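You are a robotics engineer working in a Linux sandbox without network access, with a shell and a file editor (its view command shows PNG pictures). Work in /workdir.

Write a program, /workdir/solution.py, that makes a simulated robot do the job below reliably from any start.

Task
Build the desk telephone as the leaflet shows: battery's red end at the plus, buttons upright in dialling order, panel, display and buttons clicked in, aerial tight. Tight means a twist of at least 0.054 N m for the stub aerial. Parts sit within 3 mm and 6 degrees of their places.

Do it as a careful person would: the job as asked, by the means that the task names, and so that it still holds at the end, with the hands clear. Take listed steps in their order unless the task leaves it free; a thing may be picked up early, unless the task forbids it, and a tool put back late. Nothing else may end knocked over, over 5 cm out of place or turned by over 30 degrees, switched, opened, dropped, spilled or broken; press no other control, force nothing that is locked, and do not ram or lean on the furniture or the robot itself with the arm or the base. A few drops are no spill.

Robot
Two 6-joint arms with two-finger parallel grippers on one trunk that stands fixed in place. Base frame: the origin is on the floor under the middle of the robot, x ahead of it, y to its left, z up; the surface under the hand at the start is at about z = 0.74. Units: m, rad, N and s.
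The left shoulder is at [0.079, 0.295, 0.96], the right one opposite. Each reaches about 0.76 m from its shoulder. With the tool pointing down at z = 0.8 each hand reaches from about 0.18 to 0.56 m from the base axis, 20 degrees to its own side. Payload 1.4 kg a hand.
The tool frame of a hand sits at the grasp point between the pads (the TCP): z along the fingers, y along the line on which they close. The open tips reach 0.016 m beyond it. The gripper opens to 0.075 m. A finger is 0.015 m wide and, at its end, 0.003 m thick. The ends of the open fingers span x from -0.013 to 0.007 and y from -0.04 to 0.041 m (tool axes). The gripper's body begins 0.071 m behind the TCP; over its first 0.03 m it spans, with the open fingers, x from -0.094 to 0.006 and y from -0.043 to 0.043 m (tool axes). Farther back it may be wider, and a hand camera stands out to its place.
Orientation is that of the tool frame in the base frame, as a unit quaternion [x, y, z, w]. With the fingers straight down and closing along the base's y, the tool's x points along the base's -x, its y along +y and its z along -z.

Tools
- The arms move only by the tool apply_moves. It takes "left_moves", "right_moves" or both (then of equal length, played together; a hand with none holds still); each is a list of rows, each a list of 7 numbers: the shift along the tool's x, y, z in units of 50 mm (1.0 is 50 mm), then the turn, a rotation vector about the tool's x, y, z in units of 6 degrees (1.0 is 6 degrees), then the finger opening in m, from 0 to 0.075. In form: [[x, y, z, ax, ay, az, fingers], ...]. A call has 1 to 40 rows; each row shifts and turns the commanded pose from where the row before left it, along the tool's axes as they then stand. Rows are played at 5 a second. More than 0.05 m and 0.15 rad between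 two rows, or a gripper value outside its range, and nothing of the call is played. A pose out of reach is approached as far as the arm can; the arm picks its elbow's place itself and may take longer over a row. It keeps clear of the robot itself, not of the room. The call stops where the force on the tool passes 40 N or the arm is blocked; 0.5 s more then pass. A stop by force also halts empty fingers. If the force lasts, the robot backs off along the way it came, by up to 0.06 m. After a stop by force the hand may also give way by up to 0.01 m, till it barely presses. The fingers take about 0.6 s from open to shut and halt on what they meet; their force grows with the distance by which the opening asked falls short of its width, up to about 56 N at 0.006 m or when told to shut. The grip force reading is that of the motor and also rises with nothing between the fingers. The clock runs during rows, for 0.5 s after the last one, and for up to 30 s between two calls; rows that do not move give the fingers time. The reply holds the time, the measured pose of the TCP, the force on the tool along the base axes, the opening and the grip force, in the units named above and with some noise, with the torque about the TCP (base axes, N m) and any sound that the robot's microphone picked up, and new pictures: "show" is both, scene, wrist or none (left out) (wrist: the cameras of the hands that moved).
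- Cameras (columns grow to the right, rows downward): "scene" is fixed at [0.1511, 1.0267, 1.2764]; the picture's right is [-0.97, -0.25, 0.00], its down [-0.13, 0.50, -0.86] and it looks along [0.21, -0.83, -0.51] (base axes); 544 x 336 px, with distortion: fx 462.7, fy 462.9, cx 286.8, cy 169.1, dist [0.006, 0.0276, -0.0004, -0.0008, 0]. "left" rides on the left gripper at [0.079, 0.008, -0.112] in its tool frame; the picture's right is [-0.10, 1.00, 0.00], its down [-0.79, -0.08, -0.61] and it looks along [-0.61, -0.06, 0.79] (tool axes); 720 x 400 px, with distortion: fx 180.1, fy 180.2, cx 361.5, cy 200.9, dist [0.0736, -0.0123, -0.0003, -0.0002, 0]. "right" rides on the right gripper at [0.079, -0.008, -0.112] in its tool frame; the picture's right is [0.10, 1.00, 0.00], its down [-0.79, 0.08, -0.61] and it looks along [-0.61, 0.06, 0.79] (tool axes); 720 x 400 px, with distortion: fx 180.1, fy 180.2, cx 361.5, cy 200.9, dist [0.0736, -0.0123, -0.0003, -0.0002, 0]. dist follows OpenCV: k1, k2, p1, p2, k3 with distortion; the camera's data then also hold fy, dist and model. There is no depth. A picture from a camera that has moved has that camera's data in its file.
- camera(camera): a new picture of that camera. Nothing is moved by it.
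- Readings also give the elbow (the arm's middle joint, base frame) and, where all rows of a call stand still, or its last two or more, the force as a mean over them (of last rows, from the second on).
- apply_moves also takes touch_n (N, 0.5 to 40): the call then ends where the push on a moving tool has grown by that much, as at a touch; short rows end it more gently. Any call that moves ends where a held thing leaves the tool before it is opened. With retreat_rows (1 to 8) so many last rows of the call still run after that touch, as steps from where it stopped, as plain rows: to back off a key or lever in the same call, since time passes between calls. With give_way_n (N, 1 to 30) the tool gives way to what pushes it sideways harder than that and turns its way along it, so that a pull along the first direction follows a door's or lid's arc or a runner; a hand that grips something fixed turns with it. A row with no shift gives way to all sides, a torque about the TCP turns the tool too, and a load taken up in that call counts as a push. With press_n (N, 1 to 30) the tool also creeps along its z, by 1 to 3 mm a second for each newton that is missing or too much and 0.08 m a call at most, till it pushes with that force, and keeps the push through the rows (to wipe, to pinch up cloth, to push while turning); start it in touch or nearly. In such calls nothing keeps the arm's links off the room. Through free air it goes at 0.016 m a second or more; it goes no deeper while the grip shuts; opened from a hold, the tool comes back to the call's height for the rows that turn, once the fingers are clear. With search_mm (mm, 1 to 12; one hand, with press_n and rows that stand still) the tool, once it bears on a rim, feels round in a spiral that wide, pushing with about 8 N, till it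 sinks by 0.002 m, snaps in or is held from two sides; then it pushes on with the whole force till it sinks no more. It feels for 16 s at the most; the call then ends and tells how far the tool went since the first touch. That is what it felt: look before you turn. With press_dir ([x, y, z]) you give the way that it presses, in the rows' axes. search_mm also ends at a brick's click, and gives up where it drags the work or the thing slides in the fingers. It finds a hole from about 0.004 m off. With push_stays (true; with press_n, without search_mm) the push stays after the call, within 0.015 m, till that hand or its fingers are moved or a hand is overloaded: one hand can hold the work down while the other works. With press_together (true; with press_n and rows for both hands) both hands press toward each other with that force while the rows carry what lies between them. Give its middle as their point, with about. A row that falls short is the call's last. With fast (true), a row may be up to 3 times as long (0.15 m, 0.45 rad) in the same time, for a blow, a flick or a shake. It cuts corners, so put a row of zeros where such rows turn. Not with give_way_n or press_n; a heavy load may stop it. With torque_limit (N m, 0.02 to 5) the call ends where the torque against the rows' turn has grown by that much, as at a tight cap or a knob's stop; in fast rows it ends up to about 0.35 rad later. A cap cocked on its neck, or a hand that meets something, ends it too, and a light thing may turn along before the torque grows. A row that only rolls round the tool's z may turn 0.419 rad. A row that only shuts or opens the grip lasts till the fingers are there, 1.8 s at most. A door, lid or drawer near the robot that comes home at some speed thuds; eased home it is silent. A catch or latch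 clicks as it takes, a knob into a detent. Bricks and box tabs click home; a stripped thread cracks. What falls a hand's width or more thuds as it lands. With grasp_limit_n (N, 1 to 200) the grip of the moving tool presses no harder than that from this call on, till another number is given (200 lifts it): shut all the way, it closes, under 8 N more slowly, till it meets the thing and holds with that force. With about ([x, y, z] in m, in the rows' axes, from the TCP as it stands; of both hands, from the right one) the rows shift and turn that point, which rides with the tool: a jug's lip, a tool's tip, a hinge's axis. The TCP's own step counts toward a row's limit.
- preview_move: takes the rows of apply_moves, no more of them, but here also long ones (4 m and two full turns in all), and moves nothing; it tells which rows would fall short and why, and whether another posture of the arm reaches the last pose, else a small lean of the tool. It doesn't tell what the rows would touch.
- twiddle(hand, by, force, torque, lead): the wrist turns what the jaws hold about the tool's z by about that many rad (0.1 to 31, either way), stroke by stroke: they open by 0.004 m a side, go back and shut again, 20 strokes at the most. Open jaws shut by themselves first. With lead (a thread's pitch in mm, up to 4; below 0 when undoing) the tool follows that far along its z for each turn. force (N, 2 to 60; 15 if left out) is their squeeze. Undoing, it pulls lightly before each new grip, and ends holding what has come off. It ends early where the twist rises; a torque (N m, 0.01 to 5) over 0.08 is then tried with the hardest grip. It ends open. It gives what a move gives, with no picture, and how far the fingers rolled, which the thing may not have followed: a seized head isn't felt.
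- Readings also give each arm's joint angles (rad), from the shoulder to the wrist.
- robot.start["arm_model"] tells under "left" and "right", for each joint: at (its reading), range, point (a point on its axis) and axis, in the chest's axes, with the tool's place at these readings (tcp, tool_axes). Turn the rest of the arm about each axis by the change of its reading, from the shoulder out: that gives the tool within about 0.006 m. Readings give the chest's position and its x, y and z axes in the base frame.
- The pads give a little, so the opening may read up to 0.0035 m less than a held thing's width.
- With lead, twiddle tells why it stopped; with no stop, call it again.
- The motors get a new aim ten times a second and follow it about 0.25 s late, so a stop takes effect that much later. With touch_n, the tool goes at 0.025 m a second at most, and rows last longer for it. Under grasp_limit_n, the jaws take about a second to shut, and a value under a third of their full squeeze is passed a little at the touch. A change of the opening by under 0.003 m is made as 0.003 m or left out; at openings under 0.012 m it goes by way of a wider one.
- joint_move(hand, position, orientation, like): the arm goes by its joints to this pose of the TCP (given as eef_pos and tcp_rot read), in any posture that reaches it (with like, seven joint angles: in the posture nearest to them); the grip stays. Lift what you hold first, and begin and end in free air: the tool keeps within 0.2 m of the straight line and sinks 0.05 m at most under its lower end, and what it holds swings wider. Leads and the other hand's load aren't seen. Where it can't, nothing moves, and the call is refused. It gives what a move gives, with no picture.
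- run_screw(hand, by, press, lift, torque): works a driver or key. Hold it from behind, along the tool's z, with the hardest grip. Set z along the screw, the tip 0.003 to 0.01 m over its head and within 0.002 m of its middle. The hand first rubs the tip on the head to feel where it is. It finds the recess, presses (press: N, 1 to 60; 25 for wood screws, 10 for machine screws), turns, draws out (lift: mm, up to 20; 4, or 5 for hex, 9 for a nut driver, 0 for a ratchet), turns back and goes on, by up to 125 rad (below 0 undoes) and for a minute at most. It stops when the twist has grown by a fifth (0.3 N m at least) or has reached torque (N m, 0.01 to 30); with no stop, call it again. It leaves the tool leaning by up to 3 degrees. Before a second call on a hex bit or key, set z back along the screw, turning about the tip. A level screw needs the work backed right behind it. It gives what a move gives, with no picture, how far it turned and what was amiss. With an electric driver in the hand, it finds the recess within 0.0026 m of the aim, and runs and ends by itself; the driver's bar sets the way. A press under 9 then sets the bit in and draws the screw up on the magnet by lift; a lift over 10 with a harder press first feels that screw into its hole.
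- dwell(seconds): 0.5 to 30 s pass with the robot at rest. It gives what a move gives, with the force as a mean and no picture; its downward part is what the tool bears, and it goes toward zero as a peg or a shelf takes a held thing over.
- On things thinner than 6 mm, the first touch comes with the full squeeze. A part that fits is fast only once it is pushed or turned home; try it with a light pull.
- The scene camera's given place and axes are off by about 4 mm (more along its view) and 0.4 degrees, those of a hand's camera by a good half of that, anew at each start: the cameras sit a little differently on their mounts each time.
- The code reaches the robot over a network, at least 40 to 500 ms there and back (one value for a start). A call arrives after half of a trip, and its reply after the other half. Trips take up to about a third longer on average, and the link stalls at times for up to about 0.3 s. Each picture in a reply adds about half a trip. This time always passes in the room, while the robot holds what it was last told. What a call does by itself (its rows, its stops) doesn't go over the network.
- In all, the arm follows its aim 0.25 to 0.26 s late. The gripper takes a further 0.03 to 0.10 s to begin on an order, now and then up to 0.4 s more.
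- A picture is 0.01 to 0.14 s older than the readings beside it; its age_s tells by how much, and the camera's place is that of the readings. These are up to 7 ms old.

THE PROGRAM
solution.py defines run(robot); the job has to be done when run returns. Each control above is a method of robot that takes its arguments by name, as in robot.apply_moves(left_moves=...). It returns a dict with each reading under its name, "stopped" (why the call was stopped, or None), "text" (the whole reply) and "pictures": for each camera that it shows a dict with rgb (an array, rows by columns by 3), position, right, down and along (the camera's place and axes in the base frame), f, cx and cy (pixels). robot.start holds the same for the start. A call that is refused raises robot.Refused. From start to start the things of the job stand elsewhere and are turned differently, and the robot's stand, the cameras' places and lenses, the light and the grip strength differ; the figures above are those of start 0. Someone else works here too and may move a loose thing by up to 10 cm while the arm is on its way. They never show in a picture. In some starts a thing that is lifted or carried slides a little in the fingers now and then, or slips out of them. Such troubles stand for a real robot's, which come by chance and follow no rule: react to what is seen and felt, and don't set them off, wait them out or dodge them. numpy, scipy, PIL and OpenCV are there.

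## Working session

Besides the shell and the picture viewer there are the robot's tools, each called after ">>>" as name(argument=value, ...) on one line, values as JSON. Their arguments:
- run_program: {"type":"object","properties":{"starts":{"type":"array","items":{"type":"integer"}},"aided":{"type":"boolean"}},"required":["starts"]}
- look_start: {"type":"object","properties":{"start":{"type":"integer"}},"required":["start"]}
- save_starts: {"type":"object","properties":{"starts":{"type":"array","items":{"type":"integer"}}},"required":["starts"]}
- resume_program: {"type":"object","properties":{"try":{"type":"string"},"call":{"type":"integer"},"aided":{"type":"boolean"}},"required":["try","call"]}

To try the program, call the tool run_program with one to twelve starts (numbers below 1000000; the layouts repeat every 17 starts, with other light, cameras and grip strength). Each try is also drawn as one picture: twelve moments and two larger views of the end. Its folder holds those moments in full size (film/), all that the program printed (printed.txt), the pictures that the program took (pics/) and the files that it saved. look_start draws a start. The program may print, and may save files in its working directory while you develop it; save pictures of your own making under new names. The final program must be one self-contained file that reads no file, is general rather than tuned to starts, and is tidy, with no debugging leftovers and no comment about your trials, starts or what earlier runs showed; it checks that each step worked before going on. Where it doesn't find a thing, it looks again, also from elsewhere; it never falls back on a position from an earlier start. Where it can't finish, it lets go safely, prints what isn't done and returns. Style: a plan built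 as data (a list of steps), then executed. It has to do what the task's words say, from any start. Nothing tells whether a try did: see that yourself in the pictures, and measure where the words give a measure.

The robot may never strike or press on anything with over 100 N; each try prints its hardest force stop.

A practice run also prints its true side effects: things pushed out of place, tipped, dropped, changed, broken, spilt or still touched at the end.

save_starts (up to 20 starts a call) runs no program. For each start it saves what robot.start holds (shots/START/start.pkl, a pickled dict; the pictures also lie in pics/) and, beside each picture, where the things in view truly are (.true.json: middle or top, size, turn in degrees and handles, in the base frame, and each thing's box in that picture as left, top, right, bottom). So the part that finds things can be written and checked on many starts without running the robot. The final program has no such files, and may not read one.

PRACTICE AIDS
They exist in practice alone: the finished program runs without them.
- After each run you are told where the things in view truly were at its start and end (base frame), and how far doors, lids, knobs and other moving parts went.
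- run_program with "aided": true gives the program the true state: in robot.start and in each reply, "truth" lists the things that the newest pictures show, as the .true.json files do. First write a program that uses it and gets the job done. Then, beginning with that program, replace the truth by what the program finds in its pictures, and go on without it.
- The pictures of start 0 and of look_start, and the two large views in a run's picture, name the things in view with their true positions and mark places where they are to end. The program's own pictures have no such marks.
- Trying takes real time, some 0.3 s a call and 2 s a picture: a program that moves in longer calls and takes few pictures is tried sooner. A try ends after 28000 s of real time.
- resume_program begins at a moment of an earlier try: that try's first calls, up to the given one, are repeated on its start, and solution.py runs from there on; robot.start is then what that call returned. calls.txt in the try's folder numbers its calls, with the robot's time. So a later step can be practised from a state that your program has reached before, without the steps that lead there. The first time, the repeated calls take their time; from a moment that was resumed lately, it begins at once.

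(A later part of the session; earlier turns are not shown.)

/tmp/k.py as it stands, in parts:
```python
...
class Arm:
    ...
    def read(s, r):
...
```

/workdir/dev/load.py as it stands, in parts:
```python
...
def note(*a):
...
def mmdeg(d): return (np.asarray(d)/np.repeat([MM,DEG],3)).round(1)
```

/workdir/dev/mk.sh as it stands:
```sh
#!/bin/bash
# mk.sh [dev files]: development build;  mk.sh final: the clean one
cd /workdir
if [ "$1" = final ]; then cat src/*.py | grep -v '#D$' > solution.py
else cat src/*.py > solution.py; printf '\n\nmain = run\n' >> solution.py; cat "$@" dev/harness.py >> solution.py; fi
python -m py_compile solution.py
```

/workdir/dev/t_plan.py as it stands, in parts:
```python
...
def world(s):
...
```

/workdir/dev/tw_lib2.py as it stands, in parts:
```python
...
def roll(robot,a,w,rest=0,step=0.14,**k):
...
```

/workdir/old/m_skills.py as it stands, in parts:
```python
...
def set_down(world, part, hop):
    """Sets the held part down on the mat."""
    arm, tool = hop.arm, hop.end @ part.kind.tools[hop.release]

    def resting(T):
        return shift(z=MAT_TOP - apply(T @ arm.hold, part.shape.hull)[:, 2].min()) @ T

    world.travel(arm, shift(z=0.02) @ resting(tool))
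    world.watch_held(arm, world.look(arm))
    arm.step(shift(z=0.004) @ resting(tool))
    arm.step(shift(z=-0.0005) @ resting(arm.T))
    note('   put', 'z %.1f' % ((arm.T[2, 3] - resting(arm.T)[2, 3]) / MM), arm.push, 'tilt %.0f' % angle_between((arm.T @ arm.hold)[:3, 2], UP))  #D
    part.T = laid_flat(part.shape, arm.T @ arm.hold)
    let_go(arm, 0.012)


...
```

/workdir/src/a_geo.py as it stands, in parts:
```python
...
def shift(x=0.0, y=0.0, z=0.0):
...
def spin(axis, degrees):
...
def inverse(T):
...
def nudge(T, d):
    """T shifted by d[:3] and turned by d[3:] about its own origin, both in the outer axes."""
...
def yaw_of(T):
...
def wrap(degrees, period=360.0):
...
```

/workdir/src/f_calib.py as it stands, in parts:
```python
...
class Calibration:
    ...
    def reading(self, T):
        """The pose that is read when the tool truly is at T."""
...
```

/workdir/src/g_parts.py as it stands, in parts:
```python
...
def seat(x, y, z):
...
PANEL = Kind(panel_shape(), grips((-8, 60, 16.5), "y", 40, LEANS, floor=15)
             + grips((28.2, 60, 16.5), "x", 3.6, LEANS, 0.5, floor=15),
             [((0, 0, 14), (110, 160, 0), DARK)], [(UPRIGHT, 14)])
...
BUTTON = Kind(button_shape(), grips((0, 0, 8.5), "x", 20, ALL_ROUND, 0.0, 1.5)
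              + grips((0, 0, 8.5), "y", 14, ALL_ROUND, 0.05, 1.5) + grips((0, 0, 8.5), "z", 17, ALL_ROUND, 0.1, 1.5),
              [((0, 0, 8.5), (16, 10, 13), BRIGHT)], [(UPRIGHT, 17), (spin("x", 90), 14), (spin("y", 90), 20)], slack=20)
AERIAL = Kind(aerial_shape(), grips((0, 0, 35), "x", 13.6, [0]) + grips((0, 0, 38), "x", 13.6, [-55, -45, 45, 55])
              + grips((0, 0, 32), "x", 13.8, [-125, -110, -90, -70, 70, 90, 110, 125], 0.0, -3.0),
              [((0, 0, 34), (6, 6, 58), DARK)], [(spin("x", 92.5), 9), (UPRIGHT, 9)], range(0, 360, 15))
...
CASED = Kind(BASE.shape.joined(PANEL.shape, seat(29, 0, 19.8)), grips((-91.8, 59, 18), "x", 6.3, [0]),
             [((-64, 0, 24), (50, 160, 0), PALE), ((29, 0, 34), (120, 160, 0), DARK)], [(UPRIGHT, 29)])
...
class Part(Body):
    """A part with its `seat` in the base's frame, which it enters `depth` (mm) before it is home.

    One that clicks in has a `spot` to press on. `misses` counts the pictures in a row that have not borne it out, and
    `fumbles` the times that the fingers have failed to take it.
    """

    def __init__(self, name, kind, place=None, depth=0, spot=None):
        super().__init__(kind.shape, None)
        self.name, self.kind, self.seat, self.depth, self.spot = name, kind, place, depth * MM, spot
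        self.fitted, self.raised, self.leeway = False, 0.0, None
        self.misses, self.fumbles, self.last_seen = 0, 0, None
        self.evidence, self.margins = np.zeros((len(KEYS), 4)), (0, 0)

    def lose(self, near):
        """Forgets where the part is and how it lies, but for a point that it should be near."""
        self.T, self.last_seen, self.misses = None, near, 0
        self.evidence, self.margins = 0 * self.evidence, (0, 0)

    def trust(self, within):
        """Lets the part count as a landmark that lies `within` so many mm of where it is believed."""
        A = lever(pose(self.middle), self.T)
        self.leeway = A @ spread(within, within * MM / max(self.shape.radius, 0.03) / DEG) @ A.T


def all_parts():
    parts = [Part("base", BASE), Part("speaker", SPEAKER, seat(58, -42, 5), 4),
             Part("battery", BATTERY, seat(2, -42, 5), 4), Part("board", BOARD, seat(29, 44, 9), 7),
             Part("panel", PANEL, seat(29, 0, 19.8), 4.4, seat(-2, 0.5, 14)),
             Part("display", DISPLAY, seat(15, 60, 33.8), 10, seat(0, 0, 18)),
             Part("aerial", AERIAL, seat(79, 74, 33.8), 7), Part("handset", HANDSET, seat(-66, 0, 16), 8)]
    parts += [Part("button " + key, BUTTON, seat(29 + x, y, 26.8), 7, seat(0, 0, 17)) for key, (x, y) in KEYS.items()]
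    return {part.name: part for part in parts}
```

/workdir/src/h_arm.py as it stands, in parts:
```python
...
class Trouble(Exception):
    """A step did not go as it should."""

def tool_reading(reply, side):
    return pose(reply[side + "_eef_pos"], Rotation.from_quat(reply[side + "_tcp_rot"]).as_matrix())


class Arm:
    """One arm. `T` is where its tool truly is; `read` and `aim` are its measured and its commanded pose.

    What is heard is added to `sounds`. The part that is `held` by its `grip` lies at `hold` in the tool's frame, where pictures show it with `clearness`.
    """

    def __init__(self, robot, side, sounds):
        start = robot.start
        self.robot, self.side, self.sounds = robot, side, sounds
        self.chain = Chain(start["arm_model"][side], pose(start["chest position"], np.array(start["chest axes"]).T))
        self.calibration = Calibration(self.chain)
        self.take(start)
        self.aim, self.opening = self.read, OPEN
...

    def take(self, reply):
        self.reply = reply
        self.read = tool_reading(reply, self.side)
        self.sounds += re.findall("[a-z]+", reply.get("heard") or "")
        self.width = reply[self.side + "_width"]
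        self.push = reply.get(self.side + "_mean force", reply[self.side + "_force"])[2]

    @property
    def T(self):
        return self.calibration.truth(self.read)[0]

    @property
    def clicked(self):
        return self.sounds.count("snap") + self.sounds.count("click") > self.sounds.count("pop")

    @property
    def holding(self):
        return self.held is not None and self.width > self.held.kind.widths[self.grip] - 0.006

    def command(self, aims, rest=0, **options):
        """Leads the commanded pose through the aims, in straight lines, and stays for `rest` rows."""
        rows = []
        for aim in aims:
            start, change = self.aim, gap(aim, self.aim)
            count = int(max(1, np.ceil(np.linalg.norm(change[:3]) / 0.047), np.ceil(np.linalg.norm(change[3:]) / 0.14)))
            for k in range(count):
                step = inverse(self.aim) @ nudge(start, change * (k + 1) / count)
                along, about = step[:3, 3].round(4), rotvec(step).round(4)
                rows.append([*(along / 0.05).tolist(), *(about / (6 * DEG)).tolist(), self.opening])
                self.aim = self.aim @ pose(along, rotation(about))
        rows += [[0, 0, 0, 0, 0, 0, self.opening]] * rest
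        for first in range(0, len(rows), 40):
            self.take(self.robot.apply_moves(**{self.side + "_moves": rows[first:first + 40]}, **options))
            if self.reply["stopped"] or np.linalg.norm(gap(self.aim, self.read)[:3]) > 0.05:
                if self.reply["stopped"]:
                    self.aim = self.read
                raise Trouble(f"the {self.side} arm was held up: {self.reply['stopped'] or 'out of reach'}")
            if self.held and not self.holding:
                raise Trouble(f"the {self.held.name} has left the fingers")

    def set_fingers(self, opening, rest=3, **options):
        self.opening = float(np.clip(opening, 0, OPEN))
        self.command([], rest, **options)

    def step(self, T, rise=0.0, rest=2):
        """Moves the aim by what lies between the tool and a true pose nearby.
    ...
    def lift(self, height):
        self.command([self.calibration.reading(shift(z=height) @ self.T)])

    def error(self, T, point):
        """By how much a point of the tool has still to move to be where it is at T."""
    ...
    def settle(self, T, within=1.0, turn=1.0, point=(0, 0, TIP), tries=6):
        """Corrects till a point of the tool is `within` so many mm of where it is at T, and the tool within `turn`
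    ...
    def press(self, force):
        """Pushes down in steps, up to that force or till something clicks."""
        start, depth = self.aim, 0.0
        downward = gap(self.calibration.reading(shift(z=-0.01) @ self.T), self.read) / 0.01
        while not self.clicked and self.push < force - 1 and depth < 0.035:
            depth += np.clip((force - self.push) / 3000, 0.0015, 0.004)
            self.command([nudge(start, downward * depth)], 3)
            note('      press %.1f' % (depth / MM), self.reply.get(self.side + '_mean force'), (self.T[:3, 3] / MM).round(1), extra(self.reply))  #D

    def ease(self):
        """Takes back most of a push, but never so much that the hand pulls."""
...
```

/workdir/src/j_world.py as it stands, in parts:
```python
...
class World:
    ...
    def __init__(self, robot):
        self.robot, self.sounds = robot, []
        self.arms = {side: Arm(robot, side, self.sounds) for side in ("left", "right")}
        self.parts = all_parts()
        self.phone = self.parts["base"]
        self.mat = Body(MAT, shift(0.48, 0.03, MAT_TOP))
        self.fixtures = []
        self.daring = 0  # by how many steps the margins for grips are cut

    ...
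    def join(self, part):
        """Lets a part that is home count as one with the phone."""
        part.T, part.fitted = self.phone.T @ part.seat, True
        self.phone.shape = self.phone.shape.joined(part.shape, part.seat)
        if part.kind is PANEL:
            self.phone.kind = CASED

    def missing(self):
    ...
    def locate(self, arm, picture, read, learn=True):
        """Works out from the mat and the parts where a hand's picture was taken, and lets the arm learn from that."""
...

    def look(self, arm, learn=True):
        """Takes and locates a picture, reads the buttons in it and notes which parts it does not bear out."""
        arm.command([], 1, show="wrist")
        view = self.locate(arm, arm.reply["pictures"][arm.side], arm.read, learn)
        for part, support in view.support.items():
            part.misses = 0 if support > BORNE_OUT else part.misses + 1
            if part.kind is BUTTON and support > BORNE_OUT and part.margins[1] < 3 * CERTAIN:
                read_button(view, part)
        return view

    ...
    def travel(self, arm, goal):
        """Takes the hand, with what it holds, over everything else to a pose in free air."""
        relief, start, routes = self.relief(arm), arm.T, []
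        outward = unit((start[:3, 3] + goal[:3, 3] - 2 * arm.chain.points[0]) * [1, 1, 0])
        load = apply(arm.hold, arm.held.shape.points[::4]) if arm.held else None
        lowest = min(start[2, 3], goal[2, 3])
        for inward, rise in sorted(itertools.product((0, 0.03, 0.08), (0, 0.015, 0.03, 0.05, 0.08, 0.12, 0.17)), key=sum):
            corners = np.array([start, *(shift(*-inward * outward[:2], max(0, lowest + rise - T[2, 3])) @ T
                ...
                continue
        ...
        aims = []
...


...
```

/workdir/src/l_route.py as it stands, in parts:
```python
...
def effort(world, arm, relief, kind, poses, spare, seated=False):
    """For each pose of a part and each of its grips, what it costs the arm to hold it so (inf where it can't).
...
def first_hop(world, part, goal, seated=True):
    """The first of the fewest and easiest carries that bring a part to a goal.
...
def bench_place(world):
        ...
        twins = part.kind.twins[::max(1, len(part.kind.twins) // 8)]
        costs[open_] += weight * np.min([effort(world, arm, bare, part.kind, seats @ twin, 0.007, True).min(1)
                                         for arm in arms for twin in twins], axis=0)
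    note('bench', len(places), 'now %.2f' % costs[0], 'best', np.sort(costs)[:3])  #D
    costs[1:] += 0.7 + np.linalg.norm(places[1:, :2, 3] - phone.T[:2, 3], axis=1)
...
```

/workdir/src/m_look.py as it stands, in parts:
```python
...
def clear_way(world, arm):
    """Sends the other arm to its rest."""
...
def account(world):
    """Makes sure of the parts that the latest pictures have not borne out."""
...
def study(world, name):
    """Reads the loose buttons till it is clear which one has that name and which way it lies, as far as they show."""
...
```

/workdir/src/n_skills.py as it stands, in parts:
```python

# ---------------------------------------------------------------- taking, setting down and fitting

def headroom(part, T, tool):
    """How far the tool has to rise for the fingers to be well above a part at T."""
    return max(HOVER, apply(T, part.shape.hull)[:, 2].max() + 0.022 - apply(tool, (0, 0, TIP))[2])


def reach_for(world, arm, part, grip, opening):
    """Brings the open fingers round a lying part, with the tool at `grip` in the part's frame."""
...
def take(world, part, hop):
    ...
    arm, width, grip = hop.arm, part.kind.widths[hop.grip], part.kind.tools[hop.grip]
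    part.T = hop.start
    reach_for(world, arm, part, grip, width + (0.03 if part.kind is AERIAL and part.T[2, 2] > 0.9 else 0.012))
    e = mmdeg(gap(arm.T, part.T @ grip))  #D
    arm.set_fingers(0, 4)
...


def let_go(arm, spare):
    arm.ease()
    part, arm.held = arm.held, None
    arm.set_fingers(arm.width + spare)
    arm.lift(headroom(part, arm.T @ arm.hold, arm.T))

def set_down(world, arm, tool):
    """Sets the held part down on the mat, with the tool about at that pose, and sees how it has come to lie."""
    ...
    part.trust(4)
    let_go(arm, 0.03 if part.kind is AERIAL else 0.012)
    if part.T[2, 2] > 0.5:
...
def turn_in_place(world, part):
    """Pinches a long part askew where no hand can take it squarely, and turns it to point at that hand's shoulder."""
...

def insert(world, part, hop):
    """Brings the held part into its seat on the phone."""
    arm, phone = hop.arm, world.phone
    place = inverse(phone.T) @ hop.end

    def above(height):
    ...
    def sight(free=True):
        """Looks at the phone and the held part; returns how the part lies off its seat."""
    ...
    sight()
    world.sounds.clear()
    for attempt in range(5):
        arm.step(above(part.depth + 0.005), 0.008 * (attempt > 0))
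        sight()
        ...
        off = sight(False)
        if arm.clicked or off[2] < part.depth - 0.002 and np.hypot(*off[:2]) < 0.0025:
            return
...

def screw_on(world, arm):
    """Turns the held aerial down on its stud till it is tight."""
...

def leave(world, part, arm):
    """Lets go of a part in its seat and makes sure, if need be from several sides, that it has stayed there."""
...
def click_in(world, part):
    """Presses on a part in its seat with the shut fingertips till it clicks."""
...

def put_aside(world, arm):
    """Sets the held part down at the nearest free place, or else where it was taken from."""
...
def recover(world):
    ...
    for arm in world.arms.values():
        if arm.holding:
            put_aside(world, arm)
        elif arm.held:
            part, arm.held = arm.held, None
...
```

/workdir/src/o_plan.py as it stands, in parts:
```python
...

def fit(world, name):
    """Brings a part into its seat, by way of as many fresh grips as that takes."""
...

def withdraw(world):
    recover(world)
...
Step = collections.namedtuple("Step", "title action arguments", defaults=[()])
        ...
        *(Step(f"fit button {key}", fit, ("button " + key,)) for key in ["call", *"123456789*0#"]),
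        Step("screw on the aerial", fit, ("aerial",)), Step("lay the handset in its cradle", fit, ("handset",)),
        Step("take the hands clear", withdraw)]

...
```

```bash
cd /workdir; dev/save.sh; python - <<'E'
import re
def sub(f,a,b,n=1):
    s=open('src/'+f).read(); assert s.count(a)>=1,(f,a); 
    if n: assert s.count(a)==n,(f,a,s.count(a))
    open('src/'+f,'w').write(s.replace(a,b))
sub('h_arm.py','''def tool_reading(''','''class Halted(Trouble):
    """A move was stopped on its way."""


class Sounds(list):
    """The words for what has been heard since a part was last taken up."""

    @property
    def clicked(self):
        return self.count("snap") + self.count("click") > self.count("pop")


def tool_reading(''')
sub('h_arm.py','''    What is heard is added to `sounds`. The part that is `held` by its `grip` lies at `hold` in the tool's frame, where pictures show it with `clearness`.
''','''    The part that is `held` by its `grip` lies at `hold` in the tool's frame, where pictures show it with `clearness`.
''')
sub('h_arm.py','''    @property
    def clicked(self):
        return self.sounds.count("snap") + self.sounds.count("click") > self.sounds.count("pop")

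''','')
sub('h_arm.py','''            if self.reply["stopped"] or np.linalg.norm(gap(self.aim, self.read)[:3]) > 0.05:
                if self.reply["stopped"]:
                    self.aim = self.read
                raise Trouble(f"the {self.side} arm was held up: {self.reply['stopped'] or 'out of reach'}")
''','''            if self.reply["stopped"] or np.linalg.norm(gap(self.aim, self.read)[:3]) > 0.05:
                self.aim = self.read
                raise Halted(f"the {self.side} arm was held up: {self.reply['stopped'] or 'out of reach'}")
''')
sub('h_arm.py','''    def set_fingers(self, opening, rest=3, **options):
        self.opening = float(np.clip(opening, 0, OPEN))
        self.command([], rest, **options)
''','''    def mend_aim(self):
        """In free air: allows for rows that the robot has cut short, which leaves its aim about where the tool is."""
        lag = gap(self.aim, self.read)
        if np.linalg.norm(lag[:3]) > 0.011 or np.linalg.norm(lag[3:]) > 3.5 * DEG:
            note('   MEND', mmdeg(lag))  #D
            self.aim = self.read

    def set_fingers(self, opening, rest=3):
        self.opening = float(np.clip(opening, 0, OPEN))
        self.command([], rest)
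''')
sub('h_arm.py','''        self.command([self.calibration.reading(shift(z=height) @ self.T)])
''','''        goal = self.calibration.reading(shift(z=height) @ self.T)
        try:
            self.command([goal])
        except Halted:
            if self.held or "left the tool" not in str(self.reply["stopped"]):
                raise
            self.command([goal])
''')
sub('h_arm.py','while not self.clicked and','while not self.sounds.clicked and')
sub('j_world.py','self.robot, self.sounds = robot, []','self.robot, self.sounds = robot, Sounds()')
sub('j_world.py','''        if part.kind is PANEL:
            self.phone.kind = CASED
''','''        self.sounds.clear()
        if part.kind is PANEL:
            self.phone.kind = CASED
''')
sub('j_world.py','''    def look(self, arm, learn=True):
        """Takes and locates a picture, reads the buttons in it and notes which parts it does not bear out."""
        arm.command([], 1, show="wrist")
        view = self.locate(arm, arm.reply["pictures"][arm.side], arm.read, learn)
''','''    def look(self, arm, free=True):
        """Takes and locates a picture, reads the buttons in it and notes which parts it does not bear out.

        Only a hand that is `free` of anything fixed learns from it.
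        """
        arm.command([], 1, show="wrist")
        if free:
            arm.mend_aim()
        view = self.locate(arm, arm.reply["pictures"][arm.side], arm.read, free)
''')
sub('j_world.py','''        relief, start, routes = self.relief(arm), arm.T, []
''','''        arm.mend_aim()
        relief, start, routes = self.relief(arm), arm.T, []
''')
sub('g_parts.py','Part("aerial", AERIAL, seat(79, 74, 33.8), 7)','Part("aerial", AERIAL, seat(79, 74, 35.3), 5.5)')
sub('g_parts.py','''    One that clicks in has a `spot` to press on. `misses` counts the pictures in a row that have not borne it out, and
    `fumbles` the times that the fingers have failed to take it.
''','''    One that clicks in has a `spot` to press on. `misses` counts the pictures in a row that have not borne it out,
    `fumbles` the times that the fingers have failed to take it, and `screwed` how far (rad) it has been screwed on.
''')
sub('g_parts.py','self.misses, self.fumbles, self.last_seen = 0, 0, None','self.misses, self.fumbles, self.screwed, self.last_seen = 0, 0, 0.0, None')
sub('n_skills.py','''    part.T = hop.start
    reach_for(''','''    part.T = hop.start
    world.sounds.clear()
    reach_for(''')
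sub('n_skills.py','''def let_go(arm, spare):
    arm.ease()
    part, arm.held = arm.held, None
    arm.set_fingers(arm.width + spare)
''','''def let_go(arm, spare):
    arm.ease()
    part, arm.held = arm.held, None
    arm.set_fingers(max(arm.width, part.kind.widths[arm.grip]) + spare + 0.018 * (part.kind is AERIAL))
''')
sub('n_skills.py','let_go(arm, 0.03 if part.kind is AERIAL else 0.012)','let_go(arm, 0.012)')
sub('n_skills.py','''def insert(world, part, hop):
    """Brings the held part into its seat on the phone."""
    arm, phone = hop.arm, world.phone
    place = inverse(phone.T) @ hop.end
''','''def insert(world, arm, place):
    """Brings the held part to its place in the phone's frame."""
    part, phone = arm.held, world.phone
''')
sub('n_skills.py','''    sight()
    world.sounds.clear()
''','''    sight()
''')
sub('n_skills.py','arm.clicked','world.sounds.clicked',0)
s=open('src/n_skills.py').read()
a=s.index('def screw_on('); b=s.index('def leave(')
s=s[:a]+s[b:]
a=s.index('def put_aside(')
s=s[:a]+'''def widest_stroke(world, aerial):
    """The arm that has most room to turn the aerial, and its tool's poses in the phone's frame, in clockwise order."""
    seats, choices = aerial.seat @ AERIAL.twins[::-1], []
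    for arm in world.arms.values():
        costs = effort(world, arm, world.relief(arm), AERIAL, world.phone.T @ seats, 0.018, True)[:, 0]
        for steps in range(1, 7):
            worst = np.max([np.roll(costs, -k) for k in range(steps + 1)], axis=0)
            choices.append((worst.min() + 3 / steps, arm, seats[worst.argmin()], 15 * steps))
    cost, arm, first, span = min(choices, key=lambda choice: choice[0])
    note('  strokes', arm.side, span, cost)  #D
    if not np.isfinite(cost):
        raise Trouble("no hand can turn the aerial")
    return arm, [first @ spin("z", -degrees) @ AERIAL.tools[0] for degrees in np.arange(0, span + 1, 2.5)]


def stroke(world, arm, tools):
    """Grips the aerial afresh and turns it slowly through the tool's poses, but no farther than till it is tight.

    Returns how far (rad) it went clockwise, and whether the twist stopped it.
    """
    phone, calibration = world.phone, arm.calibration
    turn = wrap(yaw_of(arm.T) - yaw_of(phone.T @ tools[0]))
    arm.command([calibration.reading(phone.T @ tools[0] @ spin("z", -share * turn)) for share in (0.75, 0.5, 0.25, 0)])
    world.look(arm)
    e = arm.error(phone.T @ tools[0], (0, 0, TIP))  #D
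    arm.settle(phone.T @ tools[0], 1.5, 2)
    arm.set_fingers(0, 4)
    if abs(arm.width - AERIAL.widths[0]) > 0.004:
        raise Trouble("the fingers missed the aerial")
    start, lag, stopped = arm.T, gap(arm.aim, arm.read), False
    try:
        arm.command([nudge(calibration.reading(phone.T @ tool), lag) for tool in tools[1:]], torque_limit=TIGHT)
    except Halted:
        stopped = "torque" in str(arm.reply["stopped"])
    turned = wrap(yaw_of(start) - yaw_of(arm.T)) * DEG
    note('   stroke', (e / MM).round(1), '%.2f' % turned, arm.width, arm.reply[arm.side + '_wrist_torque'][2], arm.reply[arm.side + '_force'], arm.reply['stopped'], world.sounds)  #D
    arm.set_fingers(AERIAL.widths[0] + 0.018)
    return turned, stopped


def screw_on(world):
    """Turns the aerial down on its stud, stroke by stroke, till a fresh grip can turn it no farther."""
    aerial, phone = world.parts["aerial"], world.phone
    account(world)
    arm, tools = widest_stroke(world, aerial)
    rise = shift(z=headroom(aerial, aerial.seat, tools[0]))
    clear_way(world, arm)
    arm.opening = AERIAL.widths[0] + 0.03
    world.travel(arm, rise @ phone.T @ tools[0])
    world.look(arm)
    arm.step(rise @ phone.T @ tools[0])
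    arm.step(phone.T @ tools[0])
    for _ in range(10 + 600 // len(tools)):
        turned, stopped = stroke(world, arm, tools)
        aerial.screwed += turned
        if stopped and turned < 0.12:
            if aerial.screwed > THREAD / 2:
                return arm.lift(rise[2, 3])
            aerial.screwed += stroke(world, arm, tools[::-1])[0]
    raise Trouble("the aerial does not come tight")


'''+s[a:]
s=s.replace('''# ---------------------------------------------------------------- taking, setting down and fitting
''','''# ---------------------------------------------------------------- taking, setting down and fitting

TIGHT = 0.085  # the twist (N m) that the aerial is given, safely over the 0.054 asked for
THREAD = 6 * np.pi  # about how far (rad) it turns till then

''')
s=s.replace('''        if arm.holding:
            put_aside(world, arm)
''','''        if arm.held and world.sounds.clicked:
            let_go(arm, 0.007)
        elif arm.holding:
            put_aside(world, arm)
''')
open('src/n_skills.py','w').write(s)
s=open('src/o_plan.py').read()
a=s.index('def fit('); b=s.index('def withdraw(')
s=s[:a]+'''def seat_part(world, name):
    """Brings a part into its seat, by way of as many fresh grips as that takes."""
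    for _ in range(8):
        account(world)
        if world.parts[name].kind is BUTTON:
            study(world, name)
        part = world.parts[name]
        try:
            hop = first_hop(world, part, world.phone.T @ part.seat)
        except Stuck:
            turn_in_place(world, part)
            continue
        note('hop', name, '%.2f' % hop.cost, hop.release, np.round(part.margins))  #D
        place = inverse(world.phone.T) @ hop.end
        take(world, part, hop)
        if hop.release is None:
            insert(world, hop.arm, place)
            if part.spot is not None:
                hop.arm.press(24)
            return leave(world, part, hop.arm)
        set_down(world, hop.arm, hop.end @ part.kind.tools[hop.release])
    raise Trouble(f"the {name} does not come to lie as it is needed")


def fit(world, name):
    """Seats a part and, if it is of the sort that clicks in, sees that it does. Once it has, it is left alone."""
    if not world.sounds.clicked:
        seat_part(world, name)
    part = world.parts[name]
    if part.spot is not None and not world.sounds.clicked:
        click_in(world, part)
    world.join(part)


'''+s[b:]
s=s.replace('''        Step("screw on the aerial", fit, ("aerial",)), Step("lay the handset in its cradle", fit, ("handset",)),
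        Step("take the hands clear", withdraw)]''','''        Step("stand the aerial on its stud", fit, ("aerial",)), Step("screw the aerial tight", screw_on),
        Step("lay the handset in its cradle", fit, ("handset",)), Step("take the hands clear", withdraw)]''')
open('src/o_plan.py','w').write(s)
sub('l_route.py','''        costs[open_] += weight * np.min([effort(world, arm, bare, part.kind, seats @ twin, 0.007, True).min(1)
                                         for arm in arms for twin in twins], axis=0)
''','''        efforts = np.array([[effort(world, arm, bare, part.kind, seats @ twin, 0.007, True).min(1) for twin in twins]
                            for arm in arms])
        if part.kind is AERIAL:
            efforts = np.maximum(efforts, np.roll(efforts, 1, axis=1))
        costs[open_] += weight * efforts.min((0, 1))
''')
E
grep -n "learn" src/*.py | grep -v "def \|\"\"\"" | head; grep -n "clicked" src/*.py | cut -c1-150; cat src/ka_read.py
```

```text
src/h_arm.py:31:    The part that is `held` by its `grip` lies at `hold` in the tool's frame, where pictures show it with `clearness`.
src/h_arm.py:42:        self.held = self.hold = self.grip = self.clearness = None
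src/j_world.py:96:        if learn:
src/j_world.py:100:            arm.calibration.learn(read, unbiased @ inverse(arm.mount), A.T @ information @ A)
src/j_world.py:156:        Only a hand that is `free` of anything fixed learns from it.
src/j_world.py:220:        if after < 0.75 * arm.clearness:
src/j_world.py:235:        if max(before, after) < min(0.3, 0.5 * arm.clearness):
src/n_skills.py:48:    arm.hold, arm.clearness = world.fit_held(arm, view,
src/n_skills.py:50:    note('   grip', e, 'w %.1f' % (arm.width / MM), 'sup %.2f' % arm.clearness, mmdeg(gap(arm.hold, H)), 'sz %.2f' % (arm.calibration.truth(arm.read)[1][2, 2] ** .5 / MM))  #D
src/h_arm.py:20:    def clicked(self):
src/h_arm.py:136:        while not self.sounds.clicked and self.push < force - 1 and depth < 0.035:
src/n_skills.py:141:        if world.sounds.clicked or off[2] < part.depth - 0.002 and np.hypot(*off[:2]) < 0.0025:
src/n_skills.py:159:        if world.sounds.clicked or support > BORNE_OUT and np.linalg.norm(off[:3]) < 0.0027 and np.linalg.norm(off[3:]) < 5 * DEG:
src/n_skills.py:187:        if world.sounds.clicked:
src/n_skills.py:271:        if arm.held and world.sounds.clicked:
src/o_plan.py:43:    if not world.sounds.clicked:
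src/o_plan.py:46:    if part.spot is not None and not world.sounds.clicked:


# ---------------------------------------------------------------- reading the buttons

# The signs on the buttons' tops in cells of half a millimetre; each of them is underlined.
SIGNS = {"1 2 3 4 5 6": """
.....++.... ...++++.... ....+++.... .......++.. ..+++++++.. .....++....
...+###.... ..######+.. ..+######.. .....+###+. .+#######+. ...+####+..
.+#####.... .###+++##+. .##+...##+. .....####+. .+#+....... ..+##++##+.
.#+.+##.... .##+...###. .++....+##. ....+####+. .+#+....... .+#+....+..
....+##.... .......+##. .......+##. ...+#+###+. .+#+....... .##........
....+##.... .......##+. .......##.. ...##++##+. .+#++++.... .##..++....
....+##.... ......+##.. ....++##... ..##+..##+. .+#######.. .##+####+..
....+##.... .....+##... ....####... .+#+...##+. .+#+...+#+. .###+++##+.
....+##.... ....###.... .......##+. .##+..+##+. ........##. .##+...+##.
....+##.... ...##+..... ........##. +###++####+ ........##. .##.....##.
....+##.... ..##+...... ........##. ########### ........##. .##.....##.
....+##.... .###+...... .##....+##. .....+###+. .##....+##. .+#+...+##.
.+++###+++. .####++###. .+##+.+##+. ......+##+. .+##+++##.. ..##+.+##+.
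.+########+ +#########. ...#####... .......##.. ...+###+... ...+####+..
""", "7 8 9 * 0 #": """
.+++++++++. ....+++.... ....+++.... ........... ....+++.... ...........
+#########. ..#######.. ..######+.. ........... ..+#####+.. ....#...+#.
.+++++####. .+##...##+. .###+++##+. ........... ..##+.+##.. ....#...++.
......+##+. .##+...+##. .##+...+##. ........... .+#+...+#+. ...++...#+.
......+##.. .##+...+##. .##....+##. ....+#+.... .##.....##. .++##+++##+
......##+.. ..##...##.. .##....+##. ....+#+.... .##.....##. .+###++##+.
.....+##... ...##+##... .##+...###. ....+#+.... .##.....##. ...#...++..
.....##+... ..+#####+.. .+##+++###. +#++###++#+ .##.....##. ...#...++..
....+##.... .+##...##+. ..+####+##. +#########+ .##.....##. ..+#...#+..
....##+.... .##.....##. ....++..##. ..++###++.. .##.....##. +#########.
...+##..... .##.....##. .......+#+. ...#####... .##.....##. .+#+..##+..
...+##..... .##+...+##. .+#+...##+. ..+##+##+.. .+#+...+#+. ..#...++...
...##+..... .+##+.+##+. .+##+++##.. .+##+.+##+. ..##+++##.. .+#...#+...
...##+..... ...#####... ...####+... ..+#...#+.. ...+###+... .++...#....
""", "call": """
............+++............
........+++#####+++........
....+++#############+++....
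...+###################+...
..+#####################+..
..+#####################+..
.+#######+++++++++#######+.
.+#####++.........++#####+.
.#####+.............+#####.
+#####+.............+#####+
+####+...............+####+
.++##+...............+##++.
...++.................++...
...........................
"""}
FLIPS = [shift(*BUTTON.shape.middle) @ turn @ shift(*-BUTTON.shape.middle)
         for turn in (np.eye(4), spin("z", 180), spin("x", 180), spin("y", 180))]
CERTAIN = 12.0


@functools.lru_cache(maxsize=None)
def inks():
    """For each key, how much darker than the rest its top is, in 28 by 41 cells."""
    tops = {}
    for keys, drawing in SIGNS.items():
        for key, rows in zip(keys.split(), zip(*map(str.split, drawing.strip().splitlines()))):
            top, half = np.zeros((28, 41), np.float32), len(rows[0]) // 2
            top[5:19, 20 - half:21 + half] = [[".+#".index(cell) / 2 for cell in row] for row in rows]
            top[23:25, 13:28] = [[1], [1 if key == "call" else 0.35]]
            tops[key] = top * (-1 if key == "call" else 1)
    return np.dstack([tops[key] for key in KEYS])


def legible(view, part, T):
    """The evidence for each key's sign, against a blank, on the top of a button at T (None if that doesn't show)."""
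    rows, columns = np.mgrid[3:26, 5:36]
    points = apply(T, np.dstack([(columns - 20) / 2, (13.5 - rows) / 2, 17 + 0 * rows]) * MM)
    probes = points[::11, ::15].reshape(-1, 3)
    if (unit(view.T[:3, 3] - probes[4]) @ T[:3, 2] < 0.3 or not view.shows(probes).all()
            or view.hidden(probes, [part]).any()):
        return None
    pixels = view.project(probes)
    scale = np.c_[(pixels[5] - pixels[3]) / 30, (pixels[7] - pixels[1]) / 22]
    if np.linalg.svd(scale)[1][1] < 0.25:
        return None
    offsets = grid(*[range(-7, 8)] * 2)[:, ::-1] @ scale.T
    blur = np.exp(-0.5 * (offsets ** 2).sum(1) / 0.95 ** 2).reshape(15, 15)
    tops = cv2.filter2D(inks(), -1, blur / blur.sum())
    light = view.sample(points).mean(2).ravel()
    light /= np.percentile(light, 80) + 1
    rows, columns = rows.ravel(), columns.ravel()
    shading = np.linalg.qr(np.c_[rows * 0 + 1, rows, columns, np.exp((3 - rows) / 1.5), np.exp((rows - 25) / 1.0)])[0]
    models = -np.hstack([tops[rows + down, columns + right] for down in range(-2, 3) for right in range(-2, 3)])
    light, models = (values - shading @ (shading.T @ values) for values in (light, models))
    overlaps, sizes = light @ models, (models ** 2).sum(0)
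    depth = np.clip(overlaps / sizes, 0.45, 1.1)
    misfits = (light @ light - 2 * depth * overlaps + depth ** 2 * sizes).reshape(25, -1).min(0)
    grain = len(light) * 0.025 ** 2
    return len(light) * abs(np.linalg.det(scale)) / 12 * np.log((light @ light + grain) / (misfits + grain))


def read_button(view, part):
    """Adds what a picture shows to a button's evidence for each key and each of the four ways round."""
    if np.linalg.norm(view.T[:3, 3] - part.middle) > 0.25 or not view.shows(part.middle[None])[0]:
        return
    own = copy.copy(view)
    own.blockers = [body for body in view.blockers if body is not part]
    seen = Body(part.shape, part.T, spread(1.5, 1))
    if adjust([own], [seen], (1.5, 1, 1))[0][0] < 0.35:
        return
    green = view.tints(view.sample(apply(seen.T, BUTTON.paint[0][0])[None], view.tones))[..., GREEN].mean()
    part.evidence[list(KEYS).index("call")] += CERTAIN * np.clip(4 * green - 1, -1, 1)
    for end in (0, 2):
        votes = [legible(own, part, seen.T @ flip) for flip in FLIPS[end:end + 2]]
        if votes[0] is not None and votes[1] is not None:
            floor = max(np.max(votes), 0) - CERTAIN
            part.evidence[:, end:end + 2] += np.maximum(np.transpose(votes), floor) - max(floor, 0)


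def name_buttons(world):
    """Gives the loose buttons the names and the ways round that suit the evidence best.

    Each gets `margins`: by how much it is sure which end is its top, and which button it is and which way it faces.
    """
    loose = [part for part in world.parts.values() if part.kind is BUTTON and not part.fitted]
    places = [(part.name, part.seat) for part in loose]
    keys = [list(KEYS).index(name.split()[1]) for name, _ in places]
    scores = np.array([part.evidence.max(1)[keys] for part in loose]).reshape(len(loose), len(loose))

    def best(table):
        pairs = linear_sum_assignment(table, maximize=True)
        return pairs[1], table[pairs].sum()

    choice, total = best(scores)
    for k, (part, j) in enumerate(zip(loose, choice)):
        part.name, part.seat = places[j]
        world.parts[part.name] = part
        way = part.evidence[keys[j]].argmax()
        part.evidence = part.evidence[:, np.arange(4) ^ way]
        part.T = part.T if part.T is None else part.T @ FLIPS[way]
        others = scores.copy()
        others[k, j] -= 1000
        own = part.evidence[keys[j]]
        part.margins = own[0] - own[2:].max(), min(own[0] - own[1:].max(), total - best(others)[1])
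```

```bash
cd /workdir; dev/mk.sh; tail -3 runs/019_start5*/printed.txt; cat dev/n.sh
```

```text
#!/bin/bash
# n.sh run a b [all]
awk -v a=$2 -v b=$3 '{n=substr($1,2)+0} n>=a&&n<=b' /workdir/runs/$1*/notes.txt | { if [ -z "$4" ]; then grep -v "seen mat"; else cat; fi; } | sed 's/np.float64//g; s/  */ /g' | cut -c1-${W:-200}tail: option used in invalid context -- 3
```

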